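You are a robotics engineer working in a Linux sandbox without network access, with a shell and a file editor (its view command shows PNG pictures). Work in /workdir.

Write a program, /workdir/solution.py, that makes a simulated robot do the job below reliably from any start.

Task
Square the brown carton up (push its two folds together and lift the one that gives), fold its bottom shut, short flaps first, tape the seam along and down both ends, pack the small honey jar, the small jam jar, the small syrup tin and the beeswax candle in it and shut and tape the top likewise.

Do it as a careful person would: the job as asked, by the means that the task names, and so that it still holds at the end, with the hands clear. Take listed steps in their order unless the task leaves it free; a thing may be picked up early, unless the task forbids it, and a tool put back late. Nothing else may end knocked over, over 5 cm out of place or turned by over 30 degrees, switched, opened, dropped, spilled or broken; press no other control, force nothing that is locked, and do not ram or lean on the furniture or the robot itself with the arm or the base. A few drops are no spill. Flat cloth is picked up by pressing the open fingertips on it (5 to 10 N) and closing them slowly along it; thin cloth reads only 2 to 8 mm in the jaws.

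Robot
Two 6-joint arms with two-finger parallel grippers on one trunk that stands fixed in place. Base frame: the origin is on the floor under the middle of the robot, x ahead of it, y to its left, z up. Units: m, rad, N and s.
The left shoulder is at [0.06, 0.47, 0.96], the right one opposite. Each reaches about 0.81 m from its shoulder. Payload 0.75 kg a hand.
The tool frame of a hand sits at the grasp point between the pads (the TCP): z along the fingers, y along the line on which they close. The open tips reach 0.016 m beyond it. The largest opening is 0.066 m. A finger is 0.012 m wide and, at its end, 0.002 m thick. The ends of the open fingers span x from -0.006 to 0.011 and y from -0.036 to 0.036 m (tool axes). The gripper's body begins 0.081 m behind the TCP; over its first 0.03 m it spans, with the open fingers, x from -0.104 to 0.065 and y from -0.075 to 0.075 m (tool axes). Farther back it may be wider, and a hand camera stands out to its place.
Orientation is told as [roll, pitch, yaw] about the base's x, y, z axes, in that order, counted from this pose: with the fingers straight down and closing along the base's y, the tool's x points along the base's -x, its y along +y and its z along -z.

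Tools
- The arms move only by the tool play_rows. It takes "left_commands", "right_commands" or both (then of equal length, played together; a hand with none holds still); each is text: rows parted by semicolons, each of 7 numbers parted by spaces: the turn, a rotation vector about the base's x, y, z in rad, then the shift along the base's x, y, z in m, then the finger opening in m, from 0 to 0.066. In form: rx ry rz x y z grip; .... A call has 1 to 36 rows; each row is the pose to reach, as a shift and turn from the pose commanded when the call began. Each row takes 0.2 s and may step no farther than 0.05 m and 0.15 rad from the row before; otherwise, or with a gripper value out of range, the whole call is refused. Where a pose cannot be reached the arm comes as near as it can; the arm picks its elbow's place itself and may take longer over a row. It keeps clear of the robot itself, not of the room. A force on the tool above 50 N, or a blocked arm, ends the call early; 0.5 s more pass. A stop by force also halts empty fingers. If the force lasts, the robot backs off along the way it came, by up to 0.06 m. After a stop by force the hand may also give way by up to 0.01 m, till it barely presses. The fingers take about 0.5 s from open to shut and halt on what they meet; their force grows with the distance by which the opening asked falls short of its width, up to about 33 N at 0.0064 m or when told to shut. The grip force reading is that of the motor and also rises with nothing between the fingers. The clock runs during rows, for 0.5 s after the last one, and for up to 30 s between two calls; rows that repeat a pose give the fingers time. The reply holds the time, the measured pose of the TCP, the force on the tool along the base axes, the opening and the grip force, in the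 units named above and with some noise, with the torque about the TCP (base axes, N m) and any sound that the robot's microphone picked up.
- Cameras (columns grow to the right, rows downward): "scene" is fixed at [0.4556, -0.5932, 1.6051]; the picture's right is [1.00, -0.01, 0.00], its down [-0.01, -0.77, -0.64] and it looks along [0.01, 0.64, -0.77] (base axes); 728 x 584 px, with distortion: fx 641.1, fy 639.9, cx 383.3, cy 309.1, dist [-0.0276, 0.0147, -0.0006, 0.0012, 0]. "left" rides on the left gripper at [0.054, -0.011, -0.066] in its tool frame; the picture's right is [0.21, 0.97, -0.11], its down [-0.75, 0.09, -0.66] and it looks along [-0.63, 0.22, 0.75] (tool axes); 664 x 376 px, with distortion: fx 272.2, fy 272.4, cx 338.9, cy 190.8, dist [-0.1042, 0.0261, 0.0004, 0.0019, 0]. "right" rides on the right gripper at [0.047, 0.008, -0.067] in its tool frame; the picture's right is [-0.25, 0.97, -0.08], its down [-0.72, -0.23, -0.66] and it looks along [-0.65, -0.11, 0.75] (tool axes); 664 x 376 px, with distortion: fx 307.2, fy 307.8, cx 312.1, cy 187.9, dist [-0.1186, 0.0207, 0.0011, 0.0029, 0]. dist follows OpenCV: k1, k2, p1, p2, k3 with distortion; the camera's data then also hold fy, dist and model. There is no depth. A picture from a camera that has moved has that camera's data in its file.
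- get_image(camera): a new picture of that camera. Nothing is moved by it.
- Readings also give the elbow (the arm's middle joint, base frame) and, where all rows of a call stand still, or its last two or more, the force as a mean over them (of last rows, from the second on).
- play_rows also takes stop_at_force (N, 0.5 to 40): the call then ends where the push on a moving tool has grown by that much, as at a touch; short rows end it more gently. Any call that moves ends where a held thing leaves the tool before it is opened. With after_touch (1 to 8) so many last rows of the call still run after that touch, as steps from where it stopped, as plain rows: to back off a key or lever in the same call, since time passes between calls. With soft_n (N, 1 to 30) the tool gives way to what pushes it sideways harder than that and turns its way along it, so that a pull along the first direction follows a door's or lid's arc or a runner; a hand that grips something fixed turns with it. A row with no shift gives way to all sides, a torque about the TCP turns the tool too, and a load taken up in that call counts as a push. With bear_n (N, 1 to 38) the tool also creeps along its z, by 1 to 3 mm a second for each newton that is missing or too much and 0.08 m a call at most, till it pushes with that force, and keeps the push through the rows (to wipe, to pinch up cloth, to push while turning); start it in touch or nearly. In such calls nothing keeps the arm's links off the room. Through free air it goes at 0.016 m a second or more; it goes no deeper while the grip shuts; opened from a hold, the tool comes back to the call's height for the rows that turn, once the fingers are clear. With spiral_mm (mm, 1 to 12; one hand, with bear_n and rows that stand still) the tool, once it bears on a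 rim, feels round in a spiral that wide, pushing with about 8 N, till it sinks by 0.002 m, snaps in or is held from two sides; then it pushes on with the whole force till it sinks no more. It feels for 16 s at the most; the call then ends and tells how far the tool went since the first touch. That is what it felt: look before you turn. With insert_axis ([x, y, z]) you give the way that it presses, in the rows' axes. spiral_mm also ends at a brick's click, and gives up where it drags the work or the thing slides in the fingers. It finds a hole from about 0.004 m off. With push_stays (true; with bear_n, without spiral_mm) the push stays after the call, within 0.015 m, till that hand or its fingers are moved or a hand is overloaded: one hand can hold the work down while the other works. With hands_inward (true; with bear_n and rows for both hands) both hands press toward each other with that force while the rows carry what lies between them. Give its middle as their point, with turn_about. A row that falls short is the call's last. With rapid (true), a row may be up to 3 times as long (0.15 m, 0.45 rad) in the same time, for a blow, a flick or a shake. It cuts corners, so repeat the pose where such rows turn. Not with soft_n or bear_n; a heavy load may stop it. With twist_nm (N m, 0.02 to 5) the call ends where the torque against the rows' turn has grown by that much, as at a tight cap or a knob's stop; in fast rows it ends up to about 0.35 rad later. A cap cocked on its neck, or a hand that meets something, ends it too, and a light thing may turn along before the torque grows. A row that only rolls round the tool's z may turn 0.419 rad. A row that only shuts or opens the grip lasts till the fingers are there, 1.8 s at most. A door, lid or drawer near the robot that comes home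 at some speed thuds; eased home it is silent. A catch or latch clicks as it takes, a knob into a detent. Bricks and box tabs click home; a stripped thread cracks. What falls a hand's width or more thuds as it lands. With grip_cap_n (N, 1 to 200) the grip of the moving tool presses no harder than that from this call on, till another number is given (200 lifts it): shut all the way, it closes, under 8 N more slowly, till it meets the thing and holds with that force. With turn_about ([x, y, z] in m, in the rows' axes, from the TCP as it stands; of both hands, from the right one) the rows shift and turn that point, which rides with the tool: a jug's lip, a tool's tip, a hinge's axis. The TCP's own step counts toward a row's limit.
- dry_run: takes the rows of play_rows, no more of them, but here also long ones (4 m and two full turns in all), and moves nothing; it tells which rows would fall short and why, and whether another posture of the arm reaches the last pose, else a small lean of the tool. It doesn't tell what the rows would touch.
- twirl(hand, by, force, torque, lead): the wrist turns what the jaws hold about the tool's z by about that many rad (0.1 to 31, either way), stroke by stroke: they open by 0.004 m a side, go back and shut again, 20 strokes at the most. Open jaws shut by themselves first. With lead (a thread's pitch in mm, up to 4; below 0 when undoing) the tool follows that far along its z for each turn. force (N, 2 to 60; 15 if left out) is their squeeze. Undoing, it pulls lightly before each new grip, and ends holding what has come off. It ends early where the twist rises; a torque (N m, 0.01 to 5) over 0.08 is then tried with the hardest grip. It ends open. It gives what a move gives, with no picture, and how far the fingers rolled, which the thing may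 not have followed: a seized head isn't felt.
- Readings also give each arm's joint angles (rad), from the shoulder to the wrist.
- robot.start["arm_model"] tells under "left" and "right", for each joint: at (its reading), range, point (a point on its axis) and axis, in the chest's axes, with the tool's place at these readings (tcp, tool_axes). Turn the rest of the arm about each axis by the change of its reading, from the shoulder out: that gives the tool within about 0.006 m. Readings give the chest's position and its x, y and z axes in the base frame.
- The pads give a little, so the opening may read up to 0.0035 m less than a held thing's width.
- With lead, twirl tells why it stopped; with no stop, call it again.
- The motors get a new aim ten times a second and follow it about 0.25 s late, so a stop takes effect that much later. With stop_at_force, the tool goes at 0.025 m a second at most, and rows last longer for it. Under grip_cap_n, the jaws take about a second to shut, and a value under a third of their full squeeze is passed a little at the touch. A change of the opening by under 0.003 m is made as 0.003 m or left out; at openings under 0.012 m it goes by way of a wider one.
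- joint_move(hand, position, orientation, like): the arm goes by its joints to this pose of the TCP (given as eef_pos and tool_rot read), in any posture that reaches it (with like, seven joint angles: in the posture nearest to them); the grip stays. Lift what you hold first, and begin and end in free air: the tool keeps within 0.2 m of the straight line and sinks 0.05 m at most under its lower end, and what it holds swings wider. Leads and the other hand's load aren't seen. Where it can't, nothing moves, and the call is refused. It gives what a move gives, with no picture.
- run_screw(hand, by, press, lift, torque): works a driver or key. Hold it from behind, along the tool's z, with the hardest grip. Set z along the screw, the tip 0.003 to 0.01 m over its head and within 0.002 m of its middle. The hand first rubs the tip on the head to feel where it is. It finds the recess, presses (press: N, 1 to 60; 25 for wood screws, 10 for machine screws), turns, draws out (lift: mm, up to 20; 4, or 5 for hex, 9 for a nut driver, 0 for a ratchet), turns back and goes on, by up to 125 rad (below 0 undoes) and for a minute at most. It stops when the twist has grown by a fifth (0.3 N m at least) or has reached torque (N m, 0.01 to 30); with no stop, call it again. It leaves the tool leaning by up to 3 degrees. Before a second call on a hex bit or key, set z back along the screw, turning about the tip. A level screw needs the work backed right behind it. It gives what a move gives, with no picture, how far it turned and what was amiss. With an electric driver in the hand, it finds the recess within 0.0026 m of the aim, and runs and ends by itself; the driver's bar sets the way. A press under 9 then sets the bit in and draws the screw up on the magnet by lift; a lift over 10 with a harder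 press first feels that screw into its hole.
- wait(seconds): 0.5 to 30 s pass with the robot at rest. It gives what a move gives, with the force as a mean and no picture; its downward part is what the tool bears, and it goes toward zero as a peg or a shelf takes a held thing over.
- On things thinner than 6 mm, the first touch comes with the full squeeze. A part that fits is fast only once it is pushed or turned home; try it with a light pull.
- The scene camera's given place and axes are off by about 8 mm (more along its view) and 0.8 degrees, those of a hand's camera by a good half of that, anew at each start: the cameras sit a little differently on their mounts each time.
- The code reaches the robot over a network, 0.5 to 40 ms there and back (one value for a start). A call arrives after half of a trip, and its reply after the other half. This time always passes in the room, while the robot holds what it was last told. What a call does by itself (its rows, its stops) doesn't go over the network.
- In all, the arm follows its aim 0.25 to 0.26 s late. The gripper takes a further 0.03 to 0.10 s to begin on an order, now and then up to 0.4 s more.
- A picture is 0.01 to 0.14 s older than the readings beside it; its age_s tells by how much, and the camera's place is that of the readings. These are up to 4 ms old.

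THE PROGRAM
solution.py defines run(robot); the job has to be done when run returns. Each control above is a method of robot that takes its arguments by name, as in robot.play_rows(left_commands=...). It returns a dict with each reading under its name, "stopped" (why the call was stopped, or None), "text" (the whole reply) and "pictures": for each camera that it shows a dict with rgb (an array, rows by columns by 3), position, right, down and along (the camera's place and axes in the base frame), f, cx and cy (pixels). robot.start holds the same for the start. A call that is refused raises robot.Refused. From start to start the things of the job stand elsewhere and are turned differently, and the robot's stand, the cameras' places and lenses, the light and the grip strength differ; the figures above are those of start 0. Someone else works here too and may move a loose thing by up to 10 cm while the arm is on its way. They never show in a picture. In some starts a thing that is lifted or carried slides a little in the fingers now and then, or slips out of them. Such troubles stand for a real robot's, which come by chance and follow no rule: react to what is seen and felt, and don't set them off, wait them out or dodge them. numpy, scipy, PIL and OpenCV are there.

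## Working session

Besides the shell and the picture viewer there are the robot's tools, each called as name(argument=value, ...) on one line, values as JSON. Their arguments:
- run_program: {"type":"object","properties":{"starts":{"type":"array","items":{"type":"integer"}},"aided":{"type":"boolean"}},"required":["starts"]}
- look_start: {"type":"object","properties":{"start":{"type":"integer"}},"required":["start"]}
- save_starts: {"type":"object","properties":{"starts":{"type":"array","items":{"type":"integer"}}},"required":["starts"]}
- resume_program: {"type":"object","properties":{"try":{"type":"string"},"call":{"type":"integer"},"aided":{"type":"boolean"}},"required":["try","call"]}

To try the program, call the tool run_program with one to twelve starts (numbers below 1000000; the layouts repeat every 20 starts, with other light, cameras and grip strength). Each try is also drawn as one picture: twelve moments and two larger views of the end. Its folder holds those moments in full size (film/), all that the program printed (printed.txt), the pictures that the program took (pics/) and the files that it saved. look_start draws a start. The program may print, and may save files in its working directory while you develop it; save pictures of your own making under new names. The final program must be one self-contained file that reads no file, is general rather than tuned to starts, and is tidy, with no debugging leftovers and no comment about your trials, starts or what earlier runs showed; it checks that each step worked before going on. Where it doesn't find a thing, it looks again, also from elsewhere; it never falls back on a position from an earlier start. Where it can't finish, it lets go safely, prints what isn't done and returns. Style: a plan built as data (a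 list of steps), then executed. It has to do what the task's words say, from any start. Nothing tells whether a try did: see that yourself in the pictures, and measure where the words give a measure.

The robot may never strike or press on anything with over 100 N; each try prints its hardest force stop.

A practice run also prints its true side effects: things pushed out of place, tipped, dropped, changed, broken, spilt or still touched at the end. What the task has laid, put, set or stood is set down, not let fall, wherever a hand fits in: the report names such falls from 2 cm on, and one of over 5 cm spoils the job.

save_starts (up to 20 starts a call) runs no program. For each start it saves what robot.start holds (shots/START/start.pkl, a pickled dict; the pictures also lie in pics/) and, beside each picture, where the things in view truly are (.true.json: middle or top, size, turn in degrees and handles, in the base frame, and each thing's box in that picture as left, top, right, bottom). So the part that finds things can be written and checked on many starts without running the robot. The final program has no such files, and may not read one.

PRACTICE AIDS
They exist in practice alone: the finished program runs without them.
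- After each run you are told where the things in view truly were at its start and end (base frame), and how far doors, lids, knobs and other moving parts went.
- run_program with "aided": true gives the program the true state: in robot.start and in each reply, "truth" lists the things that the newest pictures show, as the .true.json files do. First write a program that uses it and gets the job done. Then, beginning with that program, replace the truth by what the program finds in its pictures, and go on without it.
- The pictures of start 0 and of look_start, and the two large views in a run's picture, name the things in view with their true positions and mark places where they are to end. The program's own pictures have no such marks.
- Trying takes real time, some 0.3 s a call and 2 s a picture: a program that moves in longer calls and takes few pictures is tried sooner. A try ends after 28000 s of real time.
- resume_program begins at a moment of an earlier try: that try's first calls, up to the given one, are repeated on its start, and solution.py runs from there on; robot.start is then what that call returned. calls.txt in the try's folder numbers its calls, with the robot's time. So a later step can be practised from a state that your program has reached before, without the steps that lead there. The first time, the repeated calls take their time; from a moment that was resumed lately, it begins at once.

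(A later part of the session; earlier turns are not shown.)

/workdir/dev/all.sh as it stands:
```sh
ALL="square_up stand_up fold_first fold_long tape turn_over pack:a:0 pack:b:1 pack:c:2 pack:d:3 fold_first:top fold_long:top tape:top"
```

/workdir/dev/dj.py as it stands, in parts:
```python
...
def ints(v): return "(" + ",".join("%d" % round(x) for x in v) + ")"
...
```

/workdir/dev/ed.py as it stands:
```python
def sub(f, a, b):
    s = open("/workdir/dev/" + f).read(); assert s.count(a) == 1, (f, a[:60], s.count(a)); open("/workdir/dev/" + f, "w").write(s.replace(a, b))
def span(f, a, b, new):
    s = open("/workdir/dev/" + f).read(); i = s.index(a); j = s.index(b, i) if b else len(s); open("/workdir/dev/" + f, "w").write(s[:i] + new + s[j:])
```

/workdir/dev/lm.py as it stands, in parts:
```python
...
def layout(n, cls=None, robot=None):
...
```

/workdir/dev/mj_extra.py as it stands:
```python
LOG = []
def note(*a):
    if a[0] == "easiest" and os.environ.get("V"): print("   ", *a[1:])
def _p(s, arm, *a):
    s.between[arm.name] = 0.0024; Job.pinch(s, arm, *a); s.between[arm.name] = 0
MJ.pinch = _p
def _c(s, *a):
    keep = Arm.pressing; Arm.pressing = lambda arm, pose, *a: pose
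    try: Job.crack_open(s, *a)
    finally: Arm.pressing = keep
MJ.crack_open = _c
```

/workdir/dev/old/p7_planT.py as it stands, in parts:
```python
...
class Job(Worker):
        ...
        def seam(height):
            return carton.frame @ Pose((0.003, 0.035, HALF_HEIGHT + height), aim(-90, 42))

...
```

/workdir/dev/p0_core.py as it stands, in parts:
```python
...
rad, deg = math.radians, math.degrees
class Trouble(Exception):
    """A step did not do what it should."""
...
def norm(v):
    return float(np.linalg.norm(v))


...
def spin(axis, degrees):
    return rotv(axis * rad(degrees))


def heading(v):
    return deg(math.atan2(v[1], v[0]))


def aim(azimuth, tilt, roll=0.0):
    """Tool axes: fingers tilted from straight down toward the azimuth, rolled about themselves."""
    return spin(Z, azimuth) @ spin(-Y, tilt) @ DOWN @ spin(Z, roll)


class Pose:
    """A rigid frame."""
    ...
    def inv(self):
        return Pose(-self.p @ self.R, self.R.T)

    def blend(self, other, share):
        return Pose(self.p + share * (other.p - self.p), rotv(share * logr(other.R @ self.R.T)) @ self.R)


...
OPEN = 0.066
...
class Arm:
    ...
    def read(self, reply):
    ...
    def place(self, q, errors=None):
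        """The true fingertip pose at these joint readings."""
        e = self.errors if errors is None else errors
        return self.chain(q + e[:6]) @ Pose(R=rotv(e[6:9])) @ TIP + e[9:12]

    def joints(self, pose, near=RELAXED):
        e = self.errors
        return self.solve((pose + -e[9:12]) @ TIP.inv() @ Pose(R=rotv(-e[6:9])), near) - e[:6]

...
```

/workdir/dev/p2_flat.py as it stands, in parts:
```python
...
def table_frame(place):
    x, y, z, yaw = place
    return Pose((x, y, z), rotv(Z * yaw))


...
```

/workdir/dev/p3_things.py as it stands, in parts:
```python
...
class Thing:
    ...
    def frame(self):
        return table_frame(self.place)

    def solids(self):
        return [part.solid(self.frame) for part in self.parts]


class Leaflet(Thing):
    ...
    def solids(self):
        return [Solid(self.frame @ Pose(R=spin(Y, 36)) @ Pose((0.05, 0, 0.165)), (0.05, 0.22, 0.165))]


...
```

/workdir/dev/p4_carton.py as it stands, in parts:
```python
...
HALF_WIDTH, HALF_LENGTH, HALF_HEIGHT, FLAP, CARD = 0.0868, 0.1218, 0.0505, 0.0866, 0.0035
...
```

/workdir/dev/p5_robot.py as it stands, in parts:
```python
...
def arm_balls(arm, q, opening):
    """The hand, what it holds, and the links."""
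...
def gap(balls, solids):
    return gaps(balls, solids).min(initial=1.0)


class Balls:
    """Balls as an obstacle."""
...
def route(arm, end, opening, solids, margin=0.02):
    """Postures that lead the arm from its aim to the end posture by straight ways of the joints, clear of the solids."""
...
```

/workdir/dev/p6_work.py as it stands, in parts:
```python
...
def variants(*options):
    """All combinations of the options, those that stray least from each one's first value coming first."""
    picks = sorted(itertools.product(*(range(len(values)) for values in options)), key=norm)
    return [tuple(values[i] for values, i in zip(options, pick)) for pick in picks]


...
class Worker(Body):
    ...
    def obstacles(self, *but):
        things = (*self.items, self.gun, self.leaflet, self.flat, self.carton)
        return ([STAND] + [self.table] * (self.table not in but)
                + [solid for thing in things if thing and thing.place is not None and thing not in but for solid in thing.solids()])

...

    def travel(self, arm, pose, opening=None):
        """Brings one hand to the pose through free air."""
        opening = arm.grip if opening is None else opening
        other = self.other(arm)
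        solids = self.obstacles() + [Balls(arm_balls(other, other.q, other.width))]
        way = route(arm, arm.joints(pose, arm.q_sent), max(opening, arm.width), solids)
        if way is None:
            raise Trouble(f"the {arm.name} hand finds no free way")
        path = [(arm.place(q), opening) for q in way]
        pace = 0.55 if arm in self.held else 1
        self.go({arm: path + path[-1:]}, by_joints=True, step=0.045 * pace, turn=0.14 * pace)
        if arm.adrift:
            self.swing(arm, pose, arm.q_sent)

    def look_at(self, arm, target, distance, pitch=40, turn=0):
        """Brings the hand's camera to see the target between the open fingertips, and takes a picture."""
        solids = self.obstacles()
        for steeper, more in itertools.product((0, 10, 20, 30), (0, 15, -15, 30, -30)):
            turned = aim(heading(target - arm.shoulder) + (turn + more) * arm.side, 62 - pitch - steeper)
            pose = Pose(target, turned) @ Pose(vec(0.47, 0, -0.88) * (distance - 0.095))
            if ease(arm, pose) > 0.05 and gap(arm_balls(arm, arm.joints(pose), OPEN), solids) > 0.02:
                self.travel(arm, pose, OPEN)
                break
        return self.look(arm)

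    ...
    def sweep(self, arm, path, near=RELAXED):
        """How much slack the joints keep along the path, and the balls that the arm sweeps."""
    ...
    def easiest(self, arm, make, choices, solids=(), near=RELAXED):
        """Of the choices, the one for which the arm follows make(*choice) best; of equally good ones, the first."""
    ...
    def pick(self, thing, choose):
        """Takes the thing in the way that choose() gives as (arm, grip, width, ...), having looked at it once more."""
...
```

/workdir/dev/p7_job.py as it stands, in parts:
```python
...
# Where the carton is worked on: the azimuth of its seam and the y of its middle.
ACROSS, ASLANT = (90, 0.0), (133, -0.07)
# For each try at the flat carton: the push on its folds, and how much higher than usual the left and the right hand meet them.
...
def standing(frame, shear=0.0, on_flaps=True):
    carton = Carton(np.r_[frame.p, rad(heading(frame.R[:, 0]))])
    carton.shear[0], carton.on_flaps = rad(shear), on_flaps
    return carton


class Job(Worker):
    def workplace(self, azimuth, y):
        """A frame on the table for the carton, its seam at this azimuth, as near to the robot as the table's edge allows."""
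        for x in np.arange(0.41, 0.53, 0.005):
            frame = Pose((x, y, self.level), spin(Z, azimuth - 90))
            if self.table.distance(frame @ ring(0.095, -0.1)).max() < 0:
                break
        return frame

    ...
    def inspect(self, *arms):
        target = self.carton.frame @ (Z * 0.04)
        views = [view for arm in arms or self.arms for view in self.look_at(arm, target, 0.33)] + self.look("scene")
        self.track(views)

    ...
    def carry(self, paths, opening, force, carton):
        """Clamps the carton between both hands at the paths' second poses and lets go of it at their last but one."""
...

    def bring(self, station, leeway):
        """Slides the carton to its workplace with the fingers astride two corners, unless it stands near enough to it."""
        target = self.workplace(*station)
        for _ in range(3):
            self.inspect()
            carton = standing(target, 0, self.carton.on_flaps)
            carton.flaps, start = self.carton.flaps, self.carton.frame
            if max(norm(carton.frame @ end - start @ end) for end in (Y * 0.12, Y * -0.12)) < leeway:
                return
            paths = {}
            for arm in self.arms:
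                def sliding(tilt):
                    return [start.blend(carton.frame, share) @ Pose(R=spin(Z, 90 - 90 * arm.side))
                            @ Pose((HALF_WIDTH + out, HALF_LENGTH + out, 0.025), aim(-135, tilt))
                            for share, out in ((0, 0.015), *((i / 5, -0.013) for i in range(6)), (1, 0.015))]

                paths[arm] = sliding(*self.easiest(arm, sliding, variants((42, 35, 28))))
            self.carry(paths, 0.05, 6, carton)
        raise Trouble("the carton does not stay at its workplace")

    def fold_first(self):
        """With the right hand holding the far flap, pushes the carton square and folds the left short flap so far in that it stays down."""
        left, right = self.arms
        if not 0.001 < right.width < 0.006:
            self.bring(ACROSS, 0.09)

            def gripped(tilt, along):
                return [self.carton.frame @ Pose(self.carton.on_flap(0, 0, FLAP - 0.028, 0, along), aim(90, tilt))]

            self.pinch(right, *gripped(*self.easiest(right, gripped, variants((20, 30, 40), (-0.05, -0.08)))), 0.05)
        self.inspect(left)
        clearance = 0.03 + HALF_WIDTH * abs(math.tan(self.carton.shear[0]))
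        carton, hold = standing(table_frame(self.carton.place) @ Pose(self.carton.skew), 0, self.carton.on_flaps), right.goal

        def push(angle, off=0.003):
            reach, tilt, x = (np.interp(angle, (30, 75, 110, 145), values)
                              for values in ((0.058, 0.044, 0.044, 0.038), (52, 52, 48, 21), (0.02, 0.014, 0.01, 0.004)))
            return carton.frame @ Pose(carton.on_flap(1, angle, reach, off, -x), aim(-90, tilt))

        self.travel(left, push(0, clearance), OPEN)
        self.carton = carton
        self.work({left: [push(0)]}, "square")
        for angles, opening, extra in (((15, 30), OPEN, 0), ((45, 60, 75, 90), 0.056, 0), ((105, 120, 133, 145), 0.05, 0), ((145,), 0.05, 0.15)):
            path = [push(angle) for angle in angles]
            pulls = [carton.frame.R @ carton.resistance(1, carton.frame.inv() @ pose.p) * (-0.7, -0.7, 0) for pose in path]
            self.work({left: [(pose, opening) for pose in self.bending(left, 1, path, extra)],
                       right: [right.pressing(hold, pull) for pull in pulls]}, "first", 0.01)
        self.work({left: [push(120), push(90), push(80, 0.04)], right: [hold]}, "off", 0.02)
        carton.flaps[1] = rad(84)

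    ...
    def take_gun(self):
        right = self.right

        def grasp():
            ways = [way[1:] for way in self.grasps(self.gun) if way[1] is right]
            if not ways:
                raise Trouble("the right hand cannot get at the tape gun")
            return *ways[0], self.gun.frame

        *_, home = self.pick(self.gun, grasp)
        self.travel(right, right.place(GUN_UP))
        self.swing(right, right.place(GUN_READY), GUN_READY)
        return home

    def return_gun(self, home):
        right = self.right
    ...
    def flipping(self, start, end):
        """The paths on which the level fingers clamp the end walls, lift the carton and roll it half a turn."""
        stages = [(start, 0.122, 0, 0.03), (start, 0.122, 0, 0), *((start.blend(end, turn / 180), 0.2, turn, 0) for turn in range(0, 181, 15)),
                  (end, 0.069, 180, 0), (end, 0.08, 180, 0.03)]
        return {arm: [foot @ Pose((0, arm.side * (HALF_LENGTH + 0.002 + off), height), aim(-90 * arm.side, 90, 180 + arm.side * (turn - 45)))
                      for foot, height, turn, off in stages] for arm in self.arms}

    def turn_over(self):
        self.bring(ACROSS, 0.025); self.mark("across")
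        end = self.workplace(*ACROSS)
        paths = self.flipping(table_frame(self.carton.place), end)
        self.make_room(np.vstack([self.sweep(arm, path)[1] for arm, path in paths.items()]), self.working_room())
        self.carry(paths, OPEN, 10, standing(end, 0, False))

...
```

```bash
cd /workdir/dev; ./nt 71 - | tail -30; ./nt 72 - | tail -24; ls old | tail -30; ls *.py
```

```text
== 071_start27
guess (1,-8,0) yaw0 sh0/-3 fl(0,84,0,0)/(0,96,0,0) dz-2
clamped L(5,127,29) e(9,12,-2) F(-9,21,0) R(2,-127,24) e(4,-11,-5) F(-6,-16,0) lb=88 lw=88 | (1,1,0) yaw-2 sh-3/-2
carried L(102,101,29) e(15,2,-2) F(9,20,1) R(-75,-81,24) e(-4,-10,-5) F(-16,-8,0) lb=88 lw=88 | (1,-16,0) yaw42 sh0/-2
   tips (10,128,29)-1.5 (-2,-127,24)177.8
carried L(84,111,23) e(11,3,-8) F(9,-3,-2) R(-63,-97,25) e(-5,-14,-5) F(-14,-5,0) lb=88 lw=88 | (-12,-10,0) yaw33 sh0/-2
   tips (-2,129,23)-1.4 (-12,-126,25)177.8
carried L(65,118,22) e(8,4,-9) F(7,-2,-2) R(-49,-111,25) e(-4,-17,-4) F(-15,-7,0) lb=88 lw=88 | (-24,-5,0) yaw25 sh0/-2
   tips (-14,129,22)-1.6 (-22,-126,25)177.8
carried L(44,122,21) e(4,5,-11) F(3,0,-2) R(-33,-121,26) e(-3,-20,-4) F(-14,-7,0) lb=88 lw=88 | (-38,0,0) yaw16 sh0/-2
   tips (-29,130,21)-1.6 (-36,-125,26)177.7
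carried L(21,122,22) e(1,3,-10) F(1,6,0) R(-18,-129,26) e(-4,-23,-4) F(-14,-6,-1) lb=88 lw=88 | (-52,7,0) yaw6 sh0/-2
   tips (-44,131,22)-1.9 (-56,-123,26)175.6
carried L(-1,122,26) e(-1,4,-6) F(4,20,-1) R(-2,-132,26) e(-3,-22,-3) F(-17,-3,-1) lb=88 lw=88 | (-62,7,0) yaw-0 sh0/-2
   tips (-63,130,26)0.5 (-64,-125,26)178.1
guess (-62,5,0) yaw-0 sh0/-2 fl(0,96,0,0)/(0,88,0,0) dz-2
TROUBLE the right hand finds no way to do it
== 072_start27
guess (1,-8,0) yaw0 sh0/-3 fl(0,84,0,0)/(0,96,0,0) dz-2
(0, 0, 0) f8 t60 l(-4,121,-2) r(4,-124,-2) b(86,-2,-2) (3,125,26)(-9,17,2) (3,-127,26)(-5,-14,2)
(0, 0, 0.03) f8 t60 l(-4,120,8) r(4,-124,12) b(86,-3,9) (3,125,51)(1,9,-6) (3,-127,56)(1,-10,-6)
(0, 0, 0.03) f8 t60 l(-3,120,8) r(4,-124,13) b(87,-3,10) (3,125,52)(0,10,-7) (3,-127,57)(3,-10,-4)
(0.03, 0, 0.03) f8 t60 l(27,121,12) r(34,-123,13) b(117,-1,13) (33,126,56)(-10,14,0) (32,-126,57)(-9,-11,0)
(0, 0, 0.03) f8 t60 l(-3,121,7) r(4,-123,11) b(87,-2,9) (3,126,51)(11,6,-3) (3,-126,55)(11,-7,-3)
(0, 0, 0) f8 t60 l(2,120,-2) r(8,-124,-2) b(92,-2,-2) (9,125,42)(0,16,16) (7,-127,42)(-1,-17,18)
(0, 0, 0) f-3 t60 l(0,121,-2) r(7,-124,-2) b(90,-2,-2) (3,129,21)(1,0,3) (2,-130,23)(2,-1,3)
(0, 0, 0) f16 t60 l(-1,121,-2) r(8,-123,-2) b(90,-2,-2) (3,125,27)(-4,23,-3) (3,-127,27)(-3,-22,-1)
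(0, 0, 0.03) f16 t60 l(0,121,11) r(8,-123,13) b(90,-2,12) (4,125,54)(0,18,-7) (4,-126,57)(0,-19,-6)
(0, 0, 0.03) f16 t60 l(0,121,11) r(8,-123,14) b(90,-2,13) (4,125,54)(-1,18,-8) (4,-125,58)(2,-18,-6)
(0.03, 0, 0.03) f16 t60 l(30,121,15) r(37,-122,13) b(120,-1,15) (34,126,58)(-9,21,0) (32,-125,57)(-8,-19,0)
(0, 0, 0.03) f16 t60 l(1,120,12) r(9,-123,12) b(91,-2,11) (5,125,55)(12,10,-5) (2,-126,56)(10,-14,-3)
(0, 0, 0) f16 t60 l(3,121,-2) r(11,-122,-2) b(94,0,-2) (8,126,42)(1,26,14) (6,-125,42)(-1,-25,17)
(0, 0, 0) f-3 t60 l(0,122,-2) r(9,-123,-2) b(91,-1,-2) (4,129,22)(2,0,3) (0,-129,20)(2,0,3)
(0, 0, 0) f16 t85 l(1,120,2) r(10,-123,1) b(92,-1,2) (2,123,27)(0,13,3) (0,-125,24)(-5,-15,4)
(0, 0, 0.03) f16 t85 l(0,121,27) r(9,-123,28) b(91,-2,26) (1,123,52)(9,5,-7) (0,-125,51)(5,-8,-6)
(0, 0, 0.03) f16 t85 l(0,121,26) r(9,-123,28) b(91,-2,26) (1,123,51)(10,5,-8) (-1,-125,52)(5,-8,-6)
(0.03, 0, 0.03) f16 t85 l(29,120,33) r(39,-123,33) b(120,-2,33) (30,123,57)(-9,17,4) (29,-125,56)(-8,-14,2)
(0, 0, 0.03) f16 t85 l(0,121,27) r(10,-123,30) b(92,-1,28) (1,124,52)(11,9,-8) (0,-124,54)(8,-11,-6)
(0, 0, 0) f16 t85 l(1,121,2) r(10,-123,2) b(92,-1,2) (2,123,27)(-7,20,3) (0,-124,25)(-7,-16,3)
(0, 0, 0) f-3 t85 l(0,122,-2) r(8,-123,-2) b(90,-1,-2) (0,127,22)(2,-2,3) (0,-128,21)(1,1,3)
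e10.py
e11.py
e12.py
e13.py
e14.py
e15.py
e16.py
e17.py
e18.py
e19.py
e2.py
e20.py
e21.py
e22.py
e23.py
e24.py
e25.py
e26.py
e27.py
e3.py
e30.py
e31.py
e4.py
e5.py
e6.py
e7.py
e8.py
e9.py
f1.py
p7_planT.py
base.py
c1.py
c2.py
c3.py
cam.py
dj.py
dv.py
ed.py
gun.py
lay.py
lay20.py
lm.py
mj.py
mj_extra.py
mock.py
mont.py
p0_core.py
p1_sight.py
p2_flat.py
p3_things.py
p4_carton.py
p5_robot.py
p6_work.py
p7_job.py
plot.py
q.py
sl.py
sv.py
t1.py
t2.py
t3.py
t4.py
t5.py
v.py
w.py
x.py
x1.py
```

```bash
cd /workdir/dev; cat ed.py; cat > /tmp/f1.py <<'E'
exec(open("/workdir/dev/mj.py").read().split("if __name__")[0])
def flip(j, start, end, low, r0, pitch):
    stages = [(start, 0.137-low, 0, 0.03), (start, 0.137-low, 0, 0), *((start.blend(end, turn / 180), 0.2, turn, 0) for turn in range(0, 181, 15)), (end, 0.054+low, 180, 0), (end, 0.07+low, 180, 0.02)]
    return {arm: [(foot @ Pose((0, arm.side * (HALF_LENGTH + 0.002 + off), height), aim(-90 * arm.side, 90-pitch*(turn==180), 180 + arm.side * (turn - r0))),0.05) for foot, height, turn, off in stages] for arm in j.arms}
for n in range(20):
    j = layout(n); F = j.workplace(*ACROSS); out=[]
    for low, r0, pitch in ((0.015,45,0),(0.028,25,0),(0.028,25,4),(0.033,12,4)):
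        sw = {a: j.sweep(a, p) for a, p in flip(j, F, F, low, r0, pitch).items()}
        out.append("%.2f/%.2f g%4d" % (sw[j.left][0], sw[j.right][0], 1000*gap(sw[j.right][1], j.gun.solids())))
    print(n, *out, ints(j.gun.place[:2]*100), int(deg(j.gun.place[3])), sep=" | ")
E
python3 /tmp/f1.py
```

```text
def sub(f, a, b):
    s = open("/workdir/dev/" + f).read(); assert s.count(a) == 1, (f, a[:60], s.count(a)); open("/workdir/dev/" + f, "w").write(s.replace(a, b))
def span(f, a, b, new):
    s = open("/workdir/dev/" + f).read(); i = s.index(a); j = s.index(b, i) if b else len(s); open("/workdir/dev/" + f, "w").write(s[:i] + new + s[j:])
0 | 0.27/0.27 g  82 | 0.31/0.31 g  87 | 0.35/0.35 g  87 | 0.36/0.36 g  84 | (64,-36) | 27
1 | 0.25/0.25 g  49 | 0.29/0.29 g  56 | 0.34/0.34 g  56 | 0.35/0.35 g  53 | (51,-49) | -28
2 | 0.25/0.25 g 101 | 0.29/0.29 g 102 | 0.34/0.34 g 102 | 0.35/0.35 g 100 | (37,-52) | -56
3 | 0.27/0.27 g  14 | 0.31/0.31 g  23 | 0.36/0.36 g  34 | 0.37/0.37 g  30 | (58,-31) | 22
4 | 0.29/0.29 g  29 | 0.33/0.33 g  35 | 0.38/0.38 g  42 | 0.39/0.39 g  39 | (48,-41) | 14
5 | 0.28/0.28 g 109 | 0.32/0.32 g 107 | 0.37/0.37 g 107 | 0.38/0.38 g 105 | (40,-54) | -36
6 | 0.27/0.27 g   0 | 0.32/0.32 g   9 | 0.36/0.36 g  20 | 0.37/0.37 g  17 | (59,-35) | -24
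7 | 0.28/0.28 g  -3 | 0.32/0.32 g   7 | 0.37/0.37 g  20 | 0.38/0.38 g  25 | (52,-48) | -63
8 | 0.25/0.25 g  14 | 0.29/0.29 g  23 | 0.34/0.34 g  29 | 0.35/0.35 g  24 | (45,-45) | 31
9 | 0.28/0.28 g  30 | 0.32/0.32 g  38 | 0.37/0.37 g  41 | 0.38/0.38 g  37 | (48,-53) | -55
10 | 0.27/0.27 g  42 | 0.32/0.32 g  47 | 0.36/0.36 g  47 | 0.37/0.37 g  44 | (41,-48) | -16
11 | 0.29/0.29 g  84 | 0.33/0.33 g  83 | 0.38/0.38 g  83 | 0.39/0.39 g  81 | (39,-53) | -10
12 | 0.21/0.21 g 123 | 0.25/0.25 g 124 | 0.29/0.29 g 124 | 0.30/0.30 g 122 | (60,-52) | 54
13 | 0.26/0.26 g  35 | 0.30/0.30 g  43 | 0.35/0.35 g  46 | 0.35/0.35 g  42 | (50,-50) | -41
14 | 0.26/0.26 g   1 | 0.30/0.30 g  10 | 0.35/0.35 g  21 | 0.36/0.36 g  17 | (42,-42) | -2
15 | 0.23/0.23 g  61 | 0.28/0.28 g  66 | 0.32/0.32 g  66 | 0.33/0.33 g  63 | (60,-53) | -40
16 | 0.25/0.25 g  24 | 0.29/0.29 g  33 | 0.34/0.34 g  37 | 0.35/0.35 g  32 | (56,-40) | -1
17 | 0.26/0.26 g  93 | 0.30/0.30 g  93 | 0.35/0.35 g  93 | 0.36/0.36 g  91 | (54,-54) | -24
18 | 0.27/0.27 g 117 | 0.31/0.31 g 120 | 0.36/0.36 g 120 | 0.36/0.36 g 118 | (58,-48) | 47
19 | 0.27/0.27 g  57 | 0.32/0.32 g  60 | 0.36/0.36 g  60 | 0.37/0.37 g  57 | (45,-52) | 41
```

```bash
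cd /workdir/dev; sed -n 130,296p p3_things.py
```

```text
def make_things():
    honey = Item("honey jar", "yellow", -0.3, [Part((0.052,), 0.001, 0.054), Part((0.049,), 0.060, 0.068)], rim=1)
    jam = Item("jam jar", "red", -0.3, [Part((0.052,), 0.001, 0.048), Part((0.049,), 0.054, 0.062)], rim=1)
    tin = Item("syrup tin", "green", 0.2, [Part((0.052, 0.036), 0.001, 0.062), Part((0.02,), 0.066, 0.071)], range(0, 180, 10))
    candle = Item("candle", "yellow", 0.2, [Part((0.0448,), 0.001, 0.055)])
    leaflet = Leaflet("leaflet", [("white", 1.0, stroke((0.015, -0.2, 0.01), (0.015, 0.2, 0.01), 40)),
                                  ("white", -1.0, stroke((-0.012, -0.2, 0.0), (-0.012, 0.2, 0.0), 40)),
                                  ("white", -0.3, stroke((0.01, -0.225, 0.01), (0.01, 0.225, 0.01), 2))], yaws=range(-60, 61, 3))
    return (honey, jam, tin, candle), Gun(), leaflet


class Votes:
    """Maps of the table that tell, for a height over it, what the views agree on there."""

    CELL = 0.003

    def __init__(self, views, level, low=(0.14, -0.78), high=(0.92, 0.78)):
        self.views, self.maps = views, {}
        self.grid = lattice(*(np.arange(a, b, self.CELL) for a, b in zip(low, high)), [level])[:, :, 0]

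    def layer(self, height):
        """The share of each colour, and under "edge" the way that edges run, as a complex number of twice their angle."""
        if height not in self.maps:
            sums, seen = {}, 0
            for view in self.views:
                pixels = view.project((self.grid + Z * height).astype(np.float32))
                (ux, vx), (uy, vy) = (np.moveaxis(np.gradient(pixels, axis=axis), -1, 0) for axis in (0, 1))
                weight = np.sqrt(np.abs(ux * vy - uy * vx)).clip(0, 2) / 2 * view.shows(pixels)
                colours = contrasts(view.colours(pixels))
                slope = np.gradient(colours, axis=0) + 1j * np.gradient(colours, axis=1)
                found = dict(colour_classes(view.tones(pixels)),
                             edge=np.sum(slope ** 2, axis=2) / (np.sum(np.abs(slope) ** 2, axis=2) + 0.04))
                sums = {name: sums.get(name, 0) + weight * value for name, value in found.items()}
                seen = seen + weight
            self.maps[height] = {name: np.pad(value / np.maximum(seen, 0.5 + len(self.views) / 10), 80) for name, value in sums.items()}
        return self.maps[height]

    def clear_of(self, solids, margin):
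        return np.all([solid.distance(self.grid + Z * 0.03) > margin for solid in solids], axis=0)

    def gather(self, name, points, factors):
        votes, (rows, columns) = self.layer(points[0, 2])[name], self.grid.shape[:2]
        shifts = np.round(points[:, :2] / self.CELL).astype(int) + 80
        return sum(votes[i:i + rows, j:j + columns] * factor for (i, j), factor in zip(shifts, factors)).real / len(points)

    def scores(self, thing):
        """For each cell, how well the thing fits there, and at which yaw."""
        if thing not in self.maps:
            best, yaws = np.full(self.grid.shape[:2], -1.0), np.zeros(self.grid.shape[:2])
            for yaw in thing.yaws:
                turn = spin(Z, yaw).T
                score = sum(self.gather(colour, points @ turn, itertools.repeat(weight)) for colour, weight, points in thing.probes)
                if thing.rim:
                    points, _, out = np.hsplit(thing.rim.outline(Z)[:len(thing.rim.corners)], 3)
                    score = score + self.gather("edge", points @ turn, (out @ turn @ (1, -1j, 0)) ** 2)
                yaws[score > best] = rad(yaw)
                best = np.maximum(best, score)
            self.maps[thing] = best, yaws
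        return self.maps[thing]

    def search(self, thing, allowed=True):
        scores, yaws = self.scores(thing)
        scores = np.where(allowed, scores, -1)
        cell = np.unravel_index(scores.argmax(), scores.shape)
        return scores[cell], np.r_[self.grid[cell], yaws[cell]]


def contrasts(colours):
    """Colours on a scale on which a change of hue counts for more than one of brightness."""
    roots = np.sqrt(colours)
    return roots - 0.6 * roots.mean(axis=-1, keepdims=True)


def strongest_edges(view, points, along, out, reach):
    """For each edge point: the sharpest change of colour across it within reach, the step across, and the change."""
    pixels, normals = across(view, points, along, out)
    span = reach * view.focus[0] / np.linalg.norm(points - view.pose.p, axis=1) + 2
    offsets = np.arange(-math.ceil(span.max()) - 1, math.ceil(span.max()) + 1.1, 0.5)
    colours = contrasts(view.colours(pixels[:, None] + offsets[:, None] * normals[:, None]))
    change = np.linalg.norm(colours[:, 4:] - colours[:, :-4], axis=2)
    offsets = offsets[2:-2]
    best = (change * np.exp(-0.5 * (offsets / span[:, None]) ** 2) * (np.abs(offsets) <= span[:, None])).argmax(axis=1)
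    found = pixels + offsets[best, None] * normals
    return found, normals, span, change[np.arange(len(best)), best] * view.shows(pixels) * view.shows(found)


def thing_edges(view, thing, frame, reach):
    rows = np.vstack([part.outline(frame.inv() @ view.pose.p) for part in thing.parts if part.shows])
    points, along, out = np.hsplit(rows, 3)
    found, normals, span, change = strongest_edges(view, frame @ points, along @ frame.R.T, out @ frame.R.T, reach)
    good = change > 0.5
    return points[good], found[good], (normals / (1 + span / 2)[:, None])[good]


def refine(thing, views, place, reaches):
    """Fits the place to the thing's edges; returns how many edge points agree with it."""
    def misses():
        frame = table_frame(place)
        return np.concatenate([np.sum((view.project(frame @ points, pose) - found) * weights, axis=1)
                               for view, pose, (points, found, weights) in zip(views, poses, edges)])

    poses, expected = [view.pose for view in views], place.copy()
    for reach in reaches:
        edges = [thing_edges(view, thing, table_frame(place), reach) for view in views]
        adjust([(place, expected, vec(0.02, 0.02, 0.0005, 0.5 if len(thing.yaws) > 1 else 1e-4))], misses)
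    return np.sum(np.exp(-(2 * misses()) ** 2))


def locate(thing, votes, allowed=True):
    """Finds the thing in the votes' views; tells whether it is there."""
    score, place = votes.search(thing, allowed)
    thing.score = score
    if score < 0.58:
        return False
    if thing.parts:
        views = [view for view in votes.views if view.holds(view.project(place[:3] + Z * 0.03))]
        views = sorted(views, key=lambda view: norm(view.pose.p - place[:3]) / view.focus[0])[:8]
        thing.support = refine(thing, views, place, (0.004, 0.002, 0.001))
    thing.place = place
    return True


def bare_table(votes, flat):
    """Where the views agree on bare table top, in the tone that it has round the flat carton, or on card."""
    rim = flat @ (ring(1, 0, count=60) * (0.2, 0.28, 0) - Y * 0.085)
    samples = np.vstack([view.tones(pixels[view.holds(pixels)]) for view in votes.views for pixels in [view.project(rim)]])
    wood = np.median(samples[~greyness(samples)], axis=0)
    bare, seen = 0, 0
    for view in votes.views:
        pixels = view.project(votes.grid)
        tones = view.tones(pixels)
        other = np.any(list(colour_classes(tones).values()), axis=0) | greyness(tones)
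        strength = tones[..., :2] @ wood[:2] / (wood[:2] @ wood[:2])
        alike = ((np.linalg.norm(tones[..., :2] - strength[..., None] * wood[:2], axis=-1) < 0.05)
                 & (strength > 0.55) & (strength < 1.35) & (np.abs(tones[..., 2] - wood[2]) < 0.55))
        alike |= cardness(tones) > 0.5
        bare = bare + (view.shows(pixels) & alike)
        seen = seen + (view.shows(pixels) & (alike | ~other))
    return (bare >= 3) & (bare > 0.6 * seen)


def best_run(values):
    """First and last index of the stretch with the greatest sum."""
    sums = np.r_[0, np.cumsum(values)]
    end = np.argmax(sums - np.minimum.accumulate(sums))
    return np.argmin(sums[:end + 1]), end - 1


def find_table(votes, flat):
    """The table as the rectangle that holds most bare top and least else, and the spots on it that are surely table."""
    bare = bare_table(votes, flat)
    gains, points = np.where(bare[::2, ::2], 1.0, -0.7).ravel(), votes.grid[::2, ::2].reshape(-1, 3) - flat.p
    best = (0, None)
    for yaw in range(-44, 45):
        cells = np.round((points @ spin(Z, yaw))[:, :2] / 0.01).astype(int) + 150
        limits = np.array([(140, 160), (130, 160)])
        for axis in (1, 0, 1, 0):
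            band = (cells[:, 1 - axis] >= limits[1 - axis, 0]) & (cells[:, 1 - axis] <= limits[1 - axis, 1])
            profile = np.bincount(cells[band, axis], gains[band])
            limits[axis] = best_run(profile - 1e-6)
        gain = profile[limits[0, 0]:limits[0, 1] + 1].sum()
        if gain > best[0]:
            middle = flat.p + spin(Z, yaw) @ vec(*(limits.mean(axis=1) - 150) * 0.01, -0.4)
            best = (gain, Solid(Pose(middle, spin(Z, yaw)), (*(np.ptp(limits, axis=1) + 1) * 0.005, 0.4)))
    sure = (cv2.blur(bare.astype(float), (31, 31)) > 0.7) & (best[1].distance(votes.grid - Z * 0.1) < -0.055)
    return best[1], votes.grid[::5, ::5][sure[::5, ::5]]
```

```bash
cd /workdir/dev; cat p1_sight.py p2_flat.py w.py
```

```text
# ---------------------------------------------------------------- cameras

CARD_TONE = vec(0.19, 0.31, 0.15)


class Camera:
    """A camera, and what is learnt about it: how it truly sits and in what tone it shows the card."""

    def __init__(self, name, arm=None):
        self.name, self.arm = name, arm
        self.errors = np.zeros(6)
        self.cast = np.zeros(3)


class View:
    """One picture, and where it was taken from."""

    def __init__(self, camera, picture):
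        self.camera = camera
        u, _, v = np.linalg.svd(np.column_stack([picture["right"], picture["down"], picture["along"]]))
        self.mount = Pose(picture["position"], u @ v)
        if camera.arm:
            self.mount, self.q = camera.arm.reading.inv() @ self.mount, camera.arm.q
        self.focus = vec(picture["f"], picture.get("fy", picture["f"]))
        self.centre = vec(picture["cx"], picture["cy"])
        self.lens = np.array(picture.get("dist", np.zeros(5)), float)
        self.rgb = np.asarray(picture["rgb"])
        self.smooth = cv2.GaussianBlur(self.rgb.astype(np.float32), (0, 0), 0.8)
        self.size = vec(*self.rgb.shape[1::-1])
        self.free = None

    @property
    def pose(self):
        arm, errors = self.camera.arm, self.camera.errors
        holder = arm.place(self.q) @ TIP.inv() if arm else Pose()
        return holder @ self.mount @ Pose(errors[:3], rotv(errors[3:]))

    def project(self, points, pose=None):
        """Pixels of the points; far outside the picture for those beside or behind the camera."""
        local = (pose or self.pose).inv() @ points
        ahead = local[..., 2] > 0.4 * np.linalg.norm(local, axis=-1)
        x, y = np.moveaxis(local[..., :2] / np.where(ahead, local[..., 2], 1.0)[..., None], -1, 0)
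        k1, k2, p1, p2, k3 = self.lens
        r = x * x + y * y
        swell = 1 + r * (k1 + r * (k2 + r * k3))
        bent = np.stack([x * swell + 2 * p1 * x * y + p2 * (r + 2 * x * x),
                         y * swell + 2 * p2 * x * y + p1 * (r + 2 * y * y)], -1)
        return np.where(ahead[..., None], bent * self.focus + self.centre, -1e4)

    def holds(self, pixels):
        return np.all((pixels > 2) & (pixels < self.size - 3), axis=-1)

    def shows(self, pixels):
        """Whether the pixels lie in the picture and off the robot, which is the grey that reaches in from its border."""
        if self.free is None:
            tones = self.tones(lattice(*map(np.arange, self.size)))
            grey = (greyness(tones) & (tones[..., 2] < 0.15)).astype(np.uint8)
            _, patches = cv2.connectedComponents(np.pad(cv2.morphologyEx(grey, cv2.MORPH_OPEN, np.ones((5, 5))), 1, constant_values=1))
            self.free = cv2.dilate((patches == patches[0, 0]).astype(np.uint8), np.ones((7, 7)))[1:-1, 1:-1] == 0
        return self.free[tuple(np.moveaxis(np.clip(pixels + 0.5, 0, self.size - 1).astype(int), -1, 0))]

    def colours(self, pixels):
        flat = pixels.reshape(-1, 2).astype(np.float32)
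        rows = np.resize(flat, (len(flat) // 256 + 1, 256, 2))
        colours = cv2.remap(self.smooth, rows, None, cv2.INTER_LINEAR, borderMode=cv2.BORDER_REPLICATE)
        return colours.reshape(-1, 3)[:len(flat)].reshape(*pixels.shape[:-1], 3)

    def tones(self, pixels):
        """Logs of red over green, of green over blue and of the brightness, without the camera's cast."""
        red, green, blue = np.moveaxis(np.log(self.colours(pixels) + 4), -1, 0)
        return np.stack([red - green, green - blue, green - math.log(128)], -1) - self.camera.cast


def cardness(tones):
    """How much the tones look like card that faces up, from 0 to 1."""
    off = (tones - CARD_TONE) / vec(0.035, 0.04, 0.25)
    return np.exp(-0.5 * np.sum(off * off, axis=-1) ** 2)


def greyness(tones):
    """Whether the tones may be the robot's own."""
    return np.hypot(tones[..., 0], tones[..., 1]) < 0.15


def lattice(*axes):
    return np.stack(np.meshgrid(*axes, indexing="ij"), -1)


def adjust(unknowns, misses, rounds=2):
    """Robust least squares, in place. Unknowns are (values, expected values, spreads); misses count in their spreads."""
    for _ in range(rounds):
        base, slopes = misses(), []
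        for values, _, spreads in unknowns:
            for i, spread in enumerate(spreads):
                values[i] += spread * 1e-3
                slopes.append((misses() - base) * 1e3)
                values[i] -= spread * 1e-3
        slopes = np.array(slopes)
        weighted = slopes / (1 + (2 * base) ** 2)
        drift = np.concatenate([(values - expected) / spreads for values, expected, spreads in unknowns])
        steps = np.linalg.solve(weighted @ slopes.T + np.eye(len(drift)), -weighted @ base - drift)
        for values, _, spreads in unknowns:
            values += steps[:len(values)] * spreads
            steps = steps[len(values):]


# ---------------------------------------------------------------- the flat carton, and calibration on it

TABLE_GUESS = 0.74
ARM_SPREAD = np.r_[np.radians([1, 0.5, 0.5, 3, 2, 2, 0.5, 0.5, 0.5]), 0.003, 0.003, 0.003]
HAND_CAMERA_SPREAD = np.r_[0.003, 0.003, 0.006, [rad(0.3)] * 3]
SCENE_CAMERA_SPREAD = np.r_[0.005, 0.005, 0.01, [rad(0.5)] * 3]


def flat_outline():
    """Points on the upper edges of the flat carton and the ways out from them, in the frame of its lowest wall."""
    edges = [((-0.045, -0.29), (0.045, -0.29), -Y), ((-0.045, 0.12), (0.045, 0.12), Y)]
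    for s in (-1, 1):
        edges += [((0.137 * s, -0.28), (0.137 * s, -0.06), X * s), ((0.1333 * s, -0.04), (0.1333 * s, 0.11), X * s),
                  ((0.06 * s, -0.288), (0.128 * s, -0.288), -Y), ((0.06 * s, 0.118), (0.125 * s, 0.118), Y),
                  ((0.06 * s, -0.052), (0.128 * s, -0.052), Y)]
    points = [(x, y, np.interp(y, (-0.29, -0.051, -0.049, 0.12), (0.0131, 0.0134, 0.013, 0.0077)), *out)
              for a, b, out in edges for x, y in np.linspace(a, b, round(norm(np.subtract(a, b)) / 0.012) + 1)]
    return np.hsplit(np.array(points), 2)


def table_frame(place):
    x, y, z, yaw = place
    return Pose((x, y, z), rotv(Z * yaw))


def across(view, points, along, out):
    """Pixels of edge points, and unit steps in the picture across the edge toward its outside."""
    pose = view.pose
    pixels = view.project(points, pose)
    run = view.project(points + along * 1e-4, pose) - pixels
    normals = run[:, ::-1] * (1, -1) / (np.linalg.norm(run, axis=1, keepdims=True) + 1e-12)
    outward = np.sum((view.project(points + out * 1e-4, pose) - pixels) * normals, axis=1, keepdims=True)
    return pixels, normals * np.sign(outward)


def learn_cast(camera, views):
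    """The card is the one large patch of even light brown ahead of the robot; its tone tells the camera's cast."""
    grid = lattice(np.arange(0.25, 0.65, 0.01), np.arange(-0.3, 0.3, 0.01), [TABLE_GUESS]).reshape(-1, 3)
    samples = []
    for view in views:
        pixels = view.project(grid)
        samples.append(view.tones(pixels[view.holds(pixels)]) + camera.cast - CARD_TONE)
    samples = np.vstack(samples)
    samples = samples[np.all(np.abs(samples) < (0.17, 0.15, 0.3), axis=1)]
    if len(samples) < 100:
        return False
    scaled = samples / (0.012, 0.012, 0.12)
    crowd = max((np.sum((scaled - trial) ** 2, axis=1) < 1 for trial in scaled[::len(scaled) // 100]), key=np.sum)
    camera.cast = samples[crowd].mean(axis=0)
    return crowd.sum() > 80


def rough_flat(views):
    """Slides and turns the flat carton's rectangle over a map of where the pictures show card."""
    cell = 0.01
    grid = lattice(np.arange(0.1, 0.85, cell), np.arange(-0.55, 0.55, cell), [TABLE_GUESS + 0.01])[:, :, 0]
    card, seen = np.zeros(grid.shape[:2]), np.zeros(grid.shape[:2])
    for view in views:
        pixels = view.project(grid)
        tones = view.tones(pixels)
        shown = view.holds(pixels) & ~greyness(tones)
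        card += shown * cardness(tones)
        seen += shown
    votes = (card - 0.4 * seen) / (seen + 1)
    window = lattice(np.arange(-26, 27) * cell, np.arange(-26, 27) * cell, [0])[:, :, 0]
    best = (-1, None)
    for yaw in range(-88, 90, 4):
        inside = np.all(np.abs(window @ spin(Z, yaw)) < (0.135, 0.205, 1), axis=-1)
        score = cv2.filter2D(votes, -1, inside / inside.sum(), borderType=cv2.BORDER_CONSTANT)
        if score.max() > best[0]:
            middle = grid[np.unravel_index(score.argmax(), score.shape)]
            best = (score.max(), np.r_[middle + spin(Z, yaw) @ vec(0, 0.085, -0.01), rad(yaw)])
    return best


def flat_edges(view, frame, reach):
    """Where the card ends in the picture, within reach of each point of the outline."""
    points, out = flat_outline()
    world, out = frame @ points, out @ frame.R.T
    pixels, normals = across(view, world, np.cross(out, Z), out)
    scale = np.sum((view.project(world + out * 1e-3) - pixels) * normals, axis=1) / 1e-3
    offsets = np.linspace(-1, 1, 61) * (reach * scale + 5)[:, None]
    line = pixels[:, None] + offsets[..., None] * normals[:, None]
    tones = view.tones(line)
    card = cardness(tones) * view.holds(line)
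    end = np.cumsum(card - 0.5, axis=1).argmax(axis=1)
    rough = line[np.arange(len(line)), end]
    close = rough[:, None] + np.arange(-3.5, 3.6, 0.25)[:, None] * normals[:, None]
    light = np.exp(view.tones(close)[..., 2])
    drop = light[:, :-4] - light[:, 4:]
    found = close[np.arange(len(line)), drop.argmax(axis=1) + 2]
    beyond = found[:, None] + vec(3, 5, 8)[:, None] * normals[:, None]
    good = (view.holds(pixels) & view.holds(beyond).all(axis=1) & (end > 5) & (end < 58) & (drop.max(axis=1) > 0.04)
            & (cardness(view.tones(found - 4 * normals)) > 0.5) & ~greyness(view.tones(beyond)).any(axis=1) & (scale > 250))
    if reach > 0.008:
        good &= np.abs(points[:, 1] + 0.052) > 1e-4
    cut_face = np.sum((view.project(world - Z * 0.004) - pixels) * normals, axis=1).clip(0)
    return points[good], found[good], (normals / np.hypot(1.5 + reach * scale / 2, cut_face)[:, None])[good]


def calibrate(views, place, reaches=(0.06, 0.04, 0.02, 0.01, 0.005, 0.002, 0.0, 0.0)):
    """Fits the arms' and cameras' errors and the flat carton's place to its outline in all the views."""
    unknowns = [(place, np.r_[place[:2], TABLE_GUESS, place[3]], vec(0.1, 0.1, 0.01, 0.5))]
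    for camera in dict.fromkeys(view.camera for view in views):
        unknowns.append((camera.errors, 0, HAND_CAMERA_SPREAD if camera.arm else SCENE_CAMERA_SPREAD))
        if camera.arm:
            unknowns.append((camera.arm.errors, 0, ARM_SPREAD))

    def misses():
        frame = table_frame(place)
        return np.concatenate([np.sum((view.project(frame @ points) - found) * weights, axis=1)
                               for view, (points, found, weights) in zip(views, edges)])

    for reach in reaches:
        edges = [flat_edges(view, table_frame(place), reach) for view in views]
        adjust(unknowns, misses)
    return edges, misses()
"""offline: loads all parts + harness; looks(run_dir) rebuilds the views"""
import glob as _g, os as _o, sys
for _f in sorted(_g.glob("/workdir/dev/p[0-9]_*.py")) + ["/workdir/dev/dj.py"]: exec(compile(open(_f).read(), _f, "exec"))
sys.path.insert(0, "/workdir/dev"); from plot import grid
def rdir(run, n=""): return sorted(_g.glob(f"/workdir/runs/{run:03d}_*{n}"))[0]
class State: pass
def state(blob):
    j = object.__new__(globals().get("Job", Worker)); j.__dict__.update(loads(blob)); return j
def looks(d, j=None, tags=None):
    """views of a run, tied to the cameras of state j (default: last mark)"""
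    j = j or state(list(records(d + "/marks.pkl"))[-1]["state"]); cams = {c.name: c for c in j.cameras.values()}; out = []
    files = [f for f in sorted(_g.glob(d + "/pics/*.png"), key=lambda f: int(_o.path.basename(f).split("_")[0]))]; R = list(records(d + "/looks.pkl")); files = files[-len(R):]
    for r, f in zip(R, files):
        if r["cam"] not in cams or (tags and r["tag"] not in tags): continue
        assert r["cam"] in f
        then = state(r["state"]); c = cams[r["cam"]]
        if c.arm: a = getattr(then, c.name); keep = c.arm.reading, c.arm.q; c.arm.reading, c.arm.q = a.reading, a.q
        v = View(c, dict(r["pic"], rgb=cv2.imread(f)[..., ::-1].copy())); v.then, v.T, v.tag, v.n, v.fresh = then, r["T"], r["tag"], r["n"], r["fresh"]; out.append(v)
        if c.arm: c.arm.reading, c.arm.q = keep
    return j, out
def draw(v, P=(), col=(0, 255, 0), im=None, s=1, px=False):
    if im is None: im = cv2.resize(v.rgb[..., ::-1], None, fx=s, fy=s, interpolation=cv2.INTER_CUBIC if s > 1 else cv2.INTER_AREA)
    if len(P):
        for u in (P if px else v.project(np.reshape(P, (-1, 3)))):
            if v.holds(u): cv2.circle(im, tuple((((u + .5) * s - .5) * 16).astype(int)), 16, col, -1, cv2.LINE_AA, 4)
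    return im
def patch(v, im, c, r=0.05, size=100):
    k = r * v.focus[0] / (v.pose.inv() @ c)[2]; u = v.project(c); h = size / 2
    return cv2.warpAffine(im, np.array([[k / h, 0, u[0] - k], [0, k / h, u[1] - k]]), (size, size), flags=cv2.WARP_INVERSE_MAP | cv2.INTER_LINEAR)
```

```bash
cd /workdir/dev; cat > /tmp/e.py <<'E'
from ed import *
f="p7_job.py"
sub(f,"ACROSS, ASLANT = (90, 0.0), (133, -0.07)","ACROSS, ASLANT = (90, 0.03), (133, -0.07)")
span(f,"    def bring(self","    def fold_first",'''    def bring(self, station, leeway):
        """Slides the carton to its workplace between both hands, which can turn it and shift it along its seam."""
        target = self.workplace(*station)
        for _ in range(6):
            self.inspect()
            start = table_frame(self.carton.place)
            if max(norm(target @ end - start @ end) for end in (Y * 0.12, Y * -0.12)) < leeway:
                return
            off = target.inv() @ start
            slant = heading(off.R[:, 0])
            slant = spin(Z, slant if abs(slant) > 25 else math.copysign(25, 110 - station[0]))
            via = off.p - slant[:, 1] * np.clip(off.p[0] / slant[0, 1], -0.07, 0.07)
            stops = [Pose(off.p, slant), Pose(via, slant)] * int(abs(off.p[0]) > 0.006)
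            stops = [off, *stops, Pose(via if stops else off.p), Pose(X * via[0])]
            carton = standing(target @ stops[-1], 0, self.carton.on_flaps)
            carton.flaps, height = self.carton.flaps, carton.frame.p[2] - self.level + 0.025
            paths = {}
            for arm in self.arms:
                def sliding(tilt):
                    return [target @ stop @ Pose((0, arm.side * (HALF_LENGTH + out), height), aim(-90 * arm.side, tilt)) for stop, out in
                            ((off, 0.03), *((stop, 0.006) for stop in stops), (stops[-1], 0.002), (stops[-1], 0.03))]

                paths[arm] = sliding(*self.easiest(arm, sliding, variants((55, 48, 62, 40, 70))))
            self.carry(paths, OPEN, 0, carton)
        raise Trouble("the carton does not stay at its workplace")

''')
span(f,"        stages = [(start, 0.122","    def turn_over",'''        stages = [(start, 0.109, 0, 0.03), (start, 0.109, 0, 0), *((start.blend(end, turn / 180), 0.195, turn, 0) for turn in range(0, 181, 15)),
                  (end, 0.082, 180, 0), (end, 0.092, 180, 0.025)]
        return {arm: [foot @ Pose((0, arm.side * (HALF_LENGTH + 0.002 + off), height),
                                  aim(-90 * arm.side, 90 if turn < 180 else 86, 180 + arm.side * (turn - 25)))
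                      for foot, height, turn, off in stages] for arm in self.arms}

''')
sub(f,"self.carry(paths, OPEN, 10, standing(end, 0, False))","self.carry(paths, 0.05, 10, standing(end, 0, False))")
sub(f,'''        *_, home = self.pick(self.gun, grasp)
''','''        _, grip, _, home = self.pick(self.gun, grasp)
''')
sub(f,'''        return home

    def return_gun(self, home):''','''        return home @ grip @ self.held[right][1]

    def return_gun(self, home):''')
f="p6_work.py"
span(f,"    def travel(","        path = [(arm.place","""    def way_to(self, arm, pose, opening):
        other = self.other(arm)
        solids = self.obstacles() + [Balls(arm_balls(other, other.q, other.width))]
        return route(arm, arm.joints(pose, arm.q_sent), max(opening, arm.width), solids)

    def travel(self, arm, pose, opening=None):
        \"\"\"Brings one hand to the pose through free air.\"\"\"
        opening = arm.grip if opening is None else opening
        way = self.way_to(arm, pose, opening)
        if way is None:
            raise Trouble(f"the {arm.name} hand finds no free way")
""")
sub(f,"OPEN), solids) > 0.02:\n                self.travel","OPEN), solids) > 0.02 and self.way_to(arm, pose, OPEN):\n                self.travel")
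E
PYTHONPATH=. python3 /tmp/e.py; . ./all.sh; time ./m2 "$ALL"
```

```text
0 fold_long the right hand finds no way to do it ['fold_long:226', 'bring:187', 'easiest:176'] hon(40,28)(34,41) jam(42,-26)(49,-36) can(57,-24)(56,-31)
1 pack:d:3 no hand gets the candle into the carton ['pack:393', 'pick:215', '<lambda>:393', 'packing:386'] jam(47,22)(56,32) syr(36,24)(32,39) can(49,-32)(56,-34) tap(51,-49)(51,-49) hon(30,-30)(44,3) jam(56,32)(38,3) syr(32,39)(3
2 pack:d:3 no hand gets the candle into the carton ['pack:393', 'pick:215', '<lambda>:393', 'packing:386'] hon(53,17)(61,18) syr(36,23)(32,39) tap(37,-52)(37,-52) hon(61,18)(38,3) jam(45,-40)(38,-4) syr(32,39)(44,3)
3 pack:d:3 no hand gets the candle into the carton ['pack:393', 'pick:215', '<lambda>:393', 'packing:386'] hon(55,-18)(58,-42) can(48,-19)(49,-45) tap(58,-31)(58,-31) hon(58,-42)(44,3) jam(33,39)(38,3) syr(56,34)(38,-4)
4 fold_long:top the left arm does not reach [0.323 0.053 0.821] (joints [-0.95  0.39  2.15 -3.01  0.24  3.04]) ['fold_long:226', 'bring:188', 'carry:162', 'work:117', 'go:60'] hon(52,-23)(59,-28) syr(47,38)(53,44) can(35,-26)(35,-
5 fold_long:top the left arm does not reach [0.323 0.053 0.818] (joints [-0.95  0.4   2.15 -3.02  0.25  3.05]) ['fold_long:226', 'bring:188', 'carry:162', 'work:117', 'go:60'] jam(39,18)(53,32) tap(40,-54)(39,-54) hon(50,-43)(44,3
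6 pack:d:3 no hand gets the candle into the carton ['pack:393', 'pick:215', '<lambda>:393', 'packing:386'] jam(53,-22)(49,-40) syr(41,32)(29,35) tap(59,-35)(59,-35) hon(68,-19)(44,3) jam(49,-40)(38,-4) syr(29,35)(38,3)
7 pack:c:2 no hand gets the syrup tin into the carton ['pack:393', 'pick:215', '<lambda>:393', 'packing:386'] hon(35,25)(29,29) jam(48,26)(56,29) tap(52,-48)(52,-48) hon(29,29)(38,3) jam(56,29)(44,-4)
8 pack:d:3 no hand gets the candle into the carton ['pack:393', 'pick:215', '<lambda>:393', 'packing:386'] hon(37,-32)(32,-36) syr(60,22)(58,38) tap(45,-45)(45,-45) hon(32,-36)(44,3) jam(61,29)(38,3) syr(58,38)(38,-4)
9 pack:d:3 no hand gets the candle into the carton ['pack:393', 'pick:215', '<lambda>:393', 'packing:386'] hon(39,23)(50,36) jam(47,24)(61,26) tap(48,-53)(48,-53) hon(50,36)(38,3) jam(61,26)(44,-4) syr(37,-34)(38,-4)
10 fold_long:top the left arm does not reach [0.323 0.053 0.816] (joints [-0.95  0.41  2.15 -3.02  0.25  3.05]) ['fold_long:226', 'bring:188', 'carry:162', 'work:117', 'go:60'] jam(33,31)(31,39) can(38,-32)(31,-37) tap(41,-48)(41,
11 pack:b:1 no hand gets the jam jar into the carton ['pack:393', 'pick:215', '<lambda>:393', 'packing:386'] hon(37,-36)(32,-40) syr(48,29)(52,35) can(44,16)(59,17) tap(39,-53)(39,-53) hon(32,-40)(44,3)
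12 fold_long the right hand finds no way to do it ['fold_long:226', 'bring:187', 'easiest:176'] hon(60,18)(62,26) syr(47,-34)(43,-42)
13 pack:b:1 no hand gets the jam jar into the carton ['pack:393', 'pick:215', '<lambda>:393', 'packing:386'] hon(37,-34)(31,-39) can(45,25)(49,38) tap(50,-50)(50,-50) hon(31,-39)(44,3)
14 pack:d:3 no hand gets the candle into the carton ['pack:393', 'pick:215', '<lambda>:393', 'packing:386'] syr(39,31)(32,39) tap(42,-42)(43,-43) hon(28,26)(38,3) jam(54,-31)(38,-4) syr(32,39)(44,3)
15 pack:c:2 no hand gets the syrup tin into the carton ['pack:393', 'pick:215', '<lambda>:393', 'packing:386'] hon(36,-37)(34,-43) can(51,20)(58,27) tap(60,-53)(60,-53) hon(34,-43)(46,3) jam(65,20)(39,-4)
16 pack:d:3 no hand gets the candle into the carton ['pack:393', 'pick:215', '<lambda>:393', 'packing:386'] jam(44,-29)(34,-34) syr(35,28)(31,38) tap(56,-40)(56,-41) hon(71,-22)(44,3) jam(34,-34)(38,-4) syr(31,38)(38,3)
17 pack:d:3 no hand gets the candle into the carton ['pack:393', 'pick:215', '<lambda>:393', 'packing:386'] hon(54,20)(59,30) jam(36,-37)(40,-40) tap(54,-54)(54,-54) hon(59,30)(38,3) jam(39,-40)(38,-4) syr(60,-34)(44,3)
18 pack:d:3 no hand gets the candle into the carton ['pack:393', 'pick:215', '<lambda>:393', 'packing:386'] can(41,34)(49,36) tap(58,-48)(58,-48) hon(64,28)(38,3) jam(40,-38)(38,-4) syr(58,-30)(44,3)
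19 pack:d:3 no hand gets the candle into the carton ['pack:393', 'pick:215', '<lambda>:393', 'packing:386'] hon(47,24)(52,35) jam(54,16)(64,29) can(41,-32)(38,-39) tap(45,-52)(45,-52) hon(52,35)(38,3) jam(64,29)(44,-4) syr(56,-39)
ok: 
real	1m47.337s
user	3m10.625s
sys	0m11.509s
```

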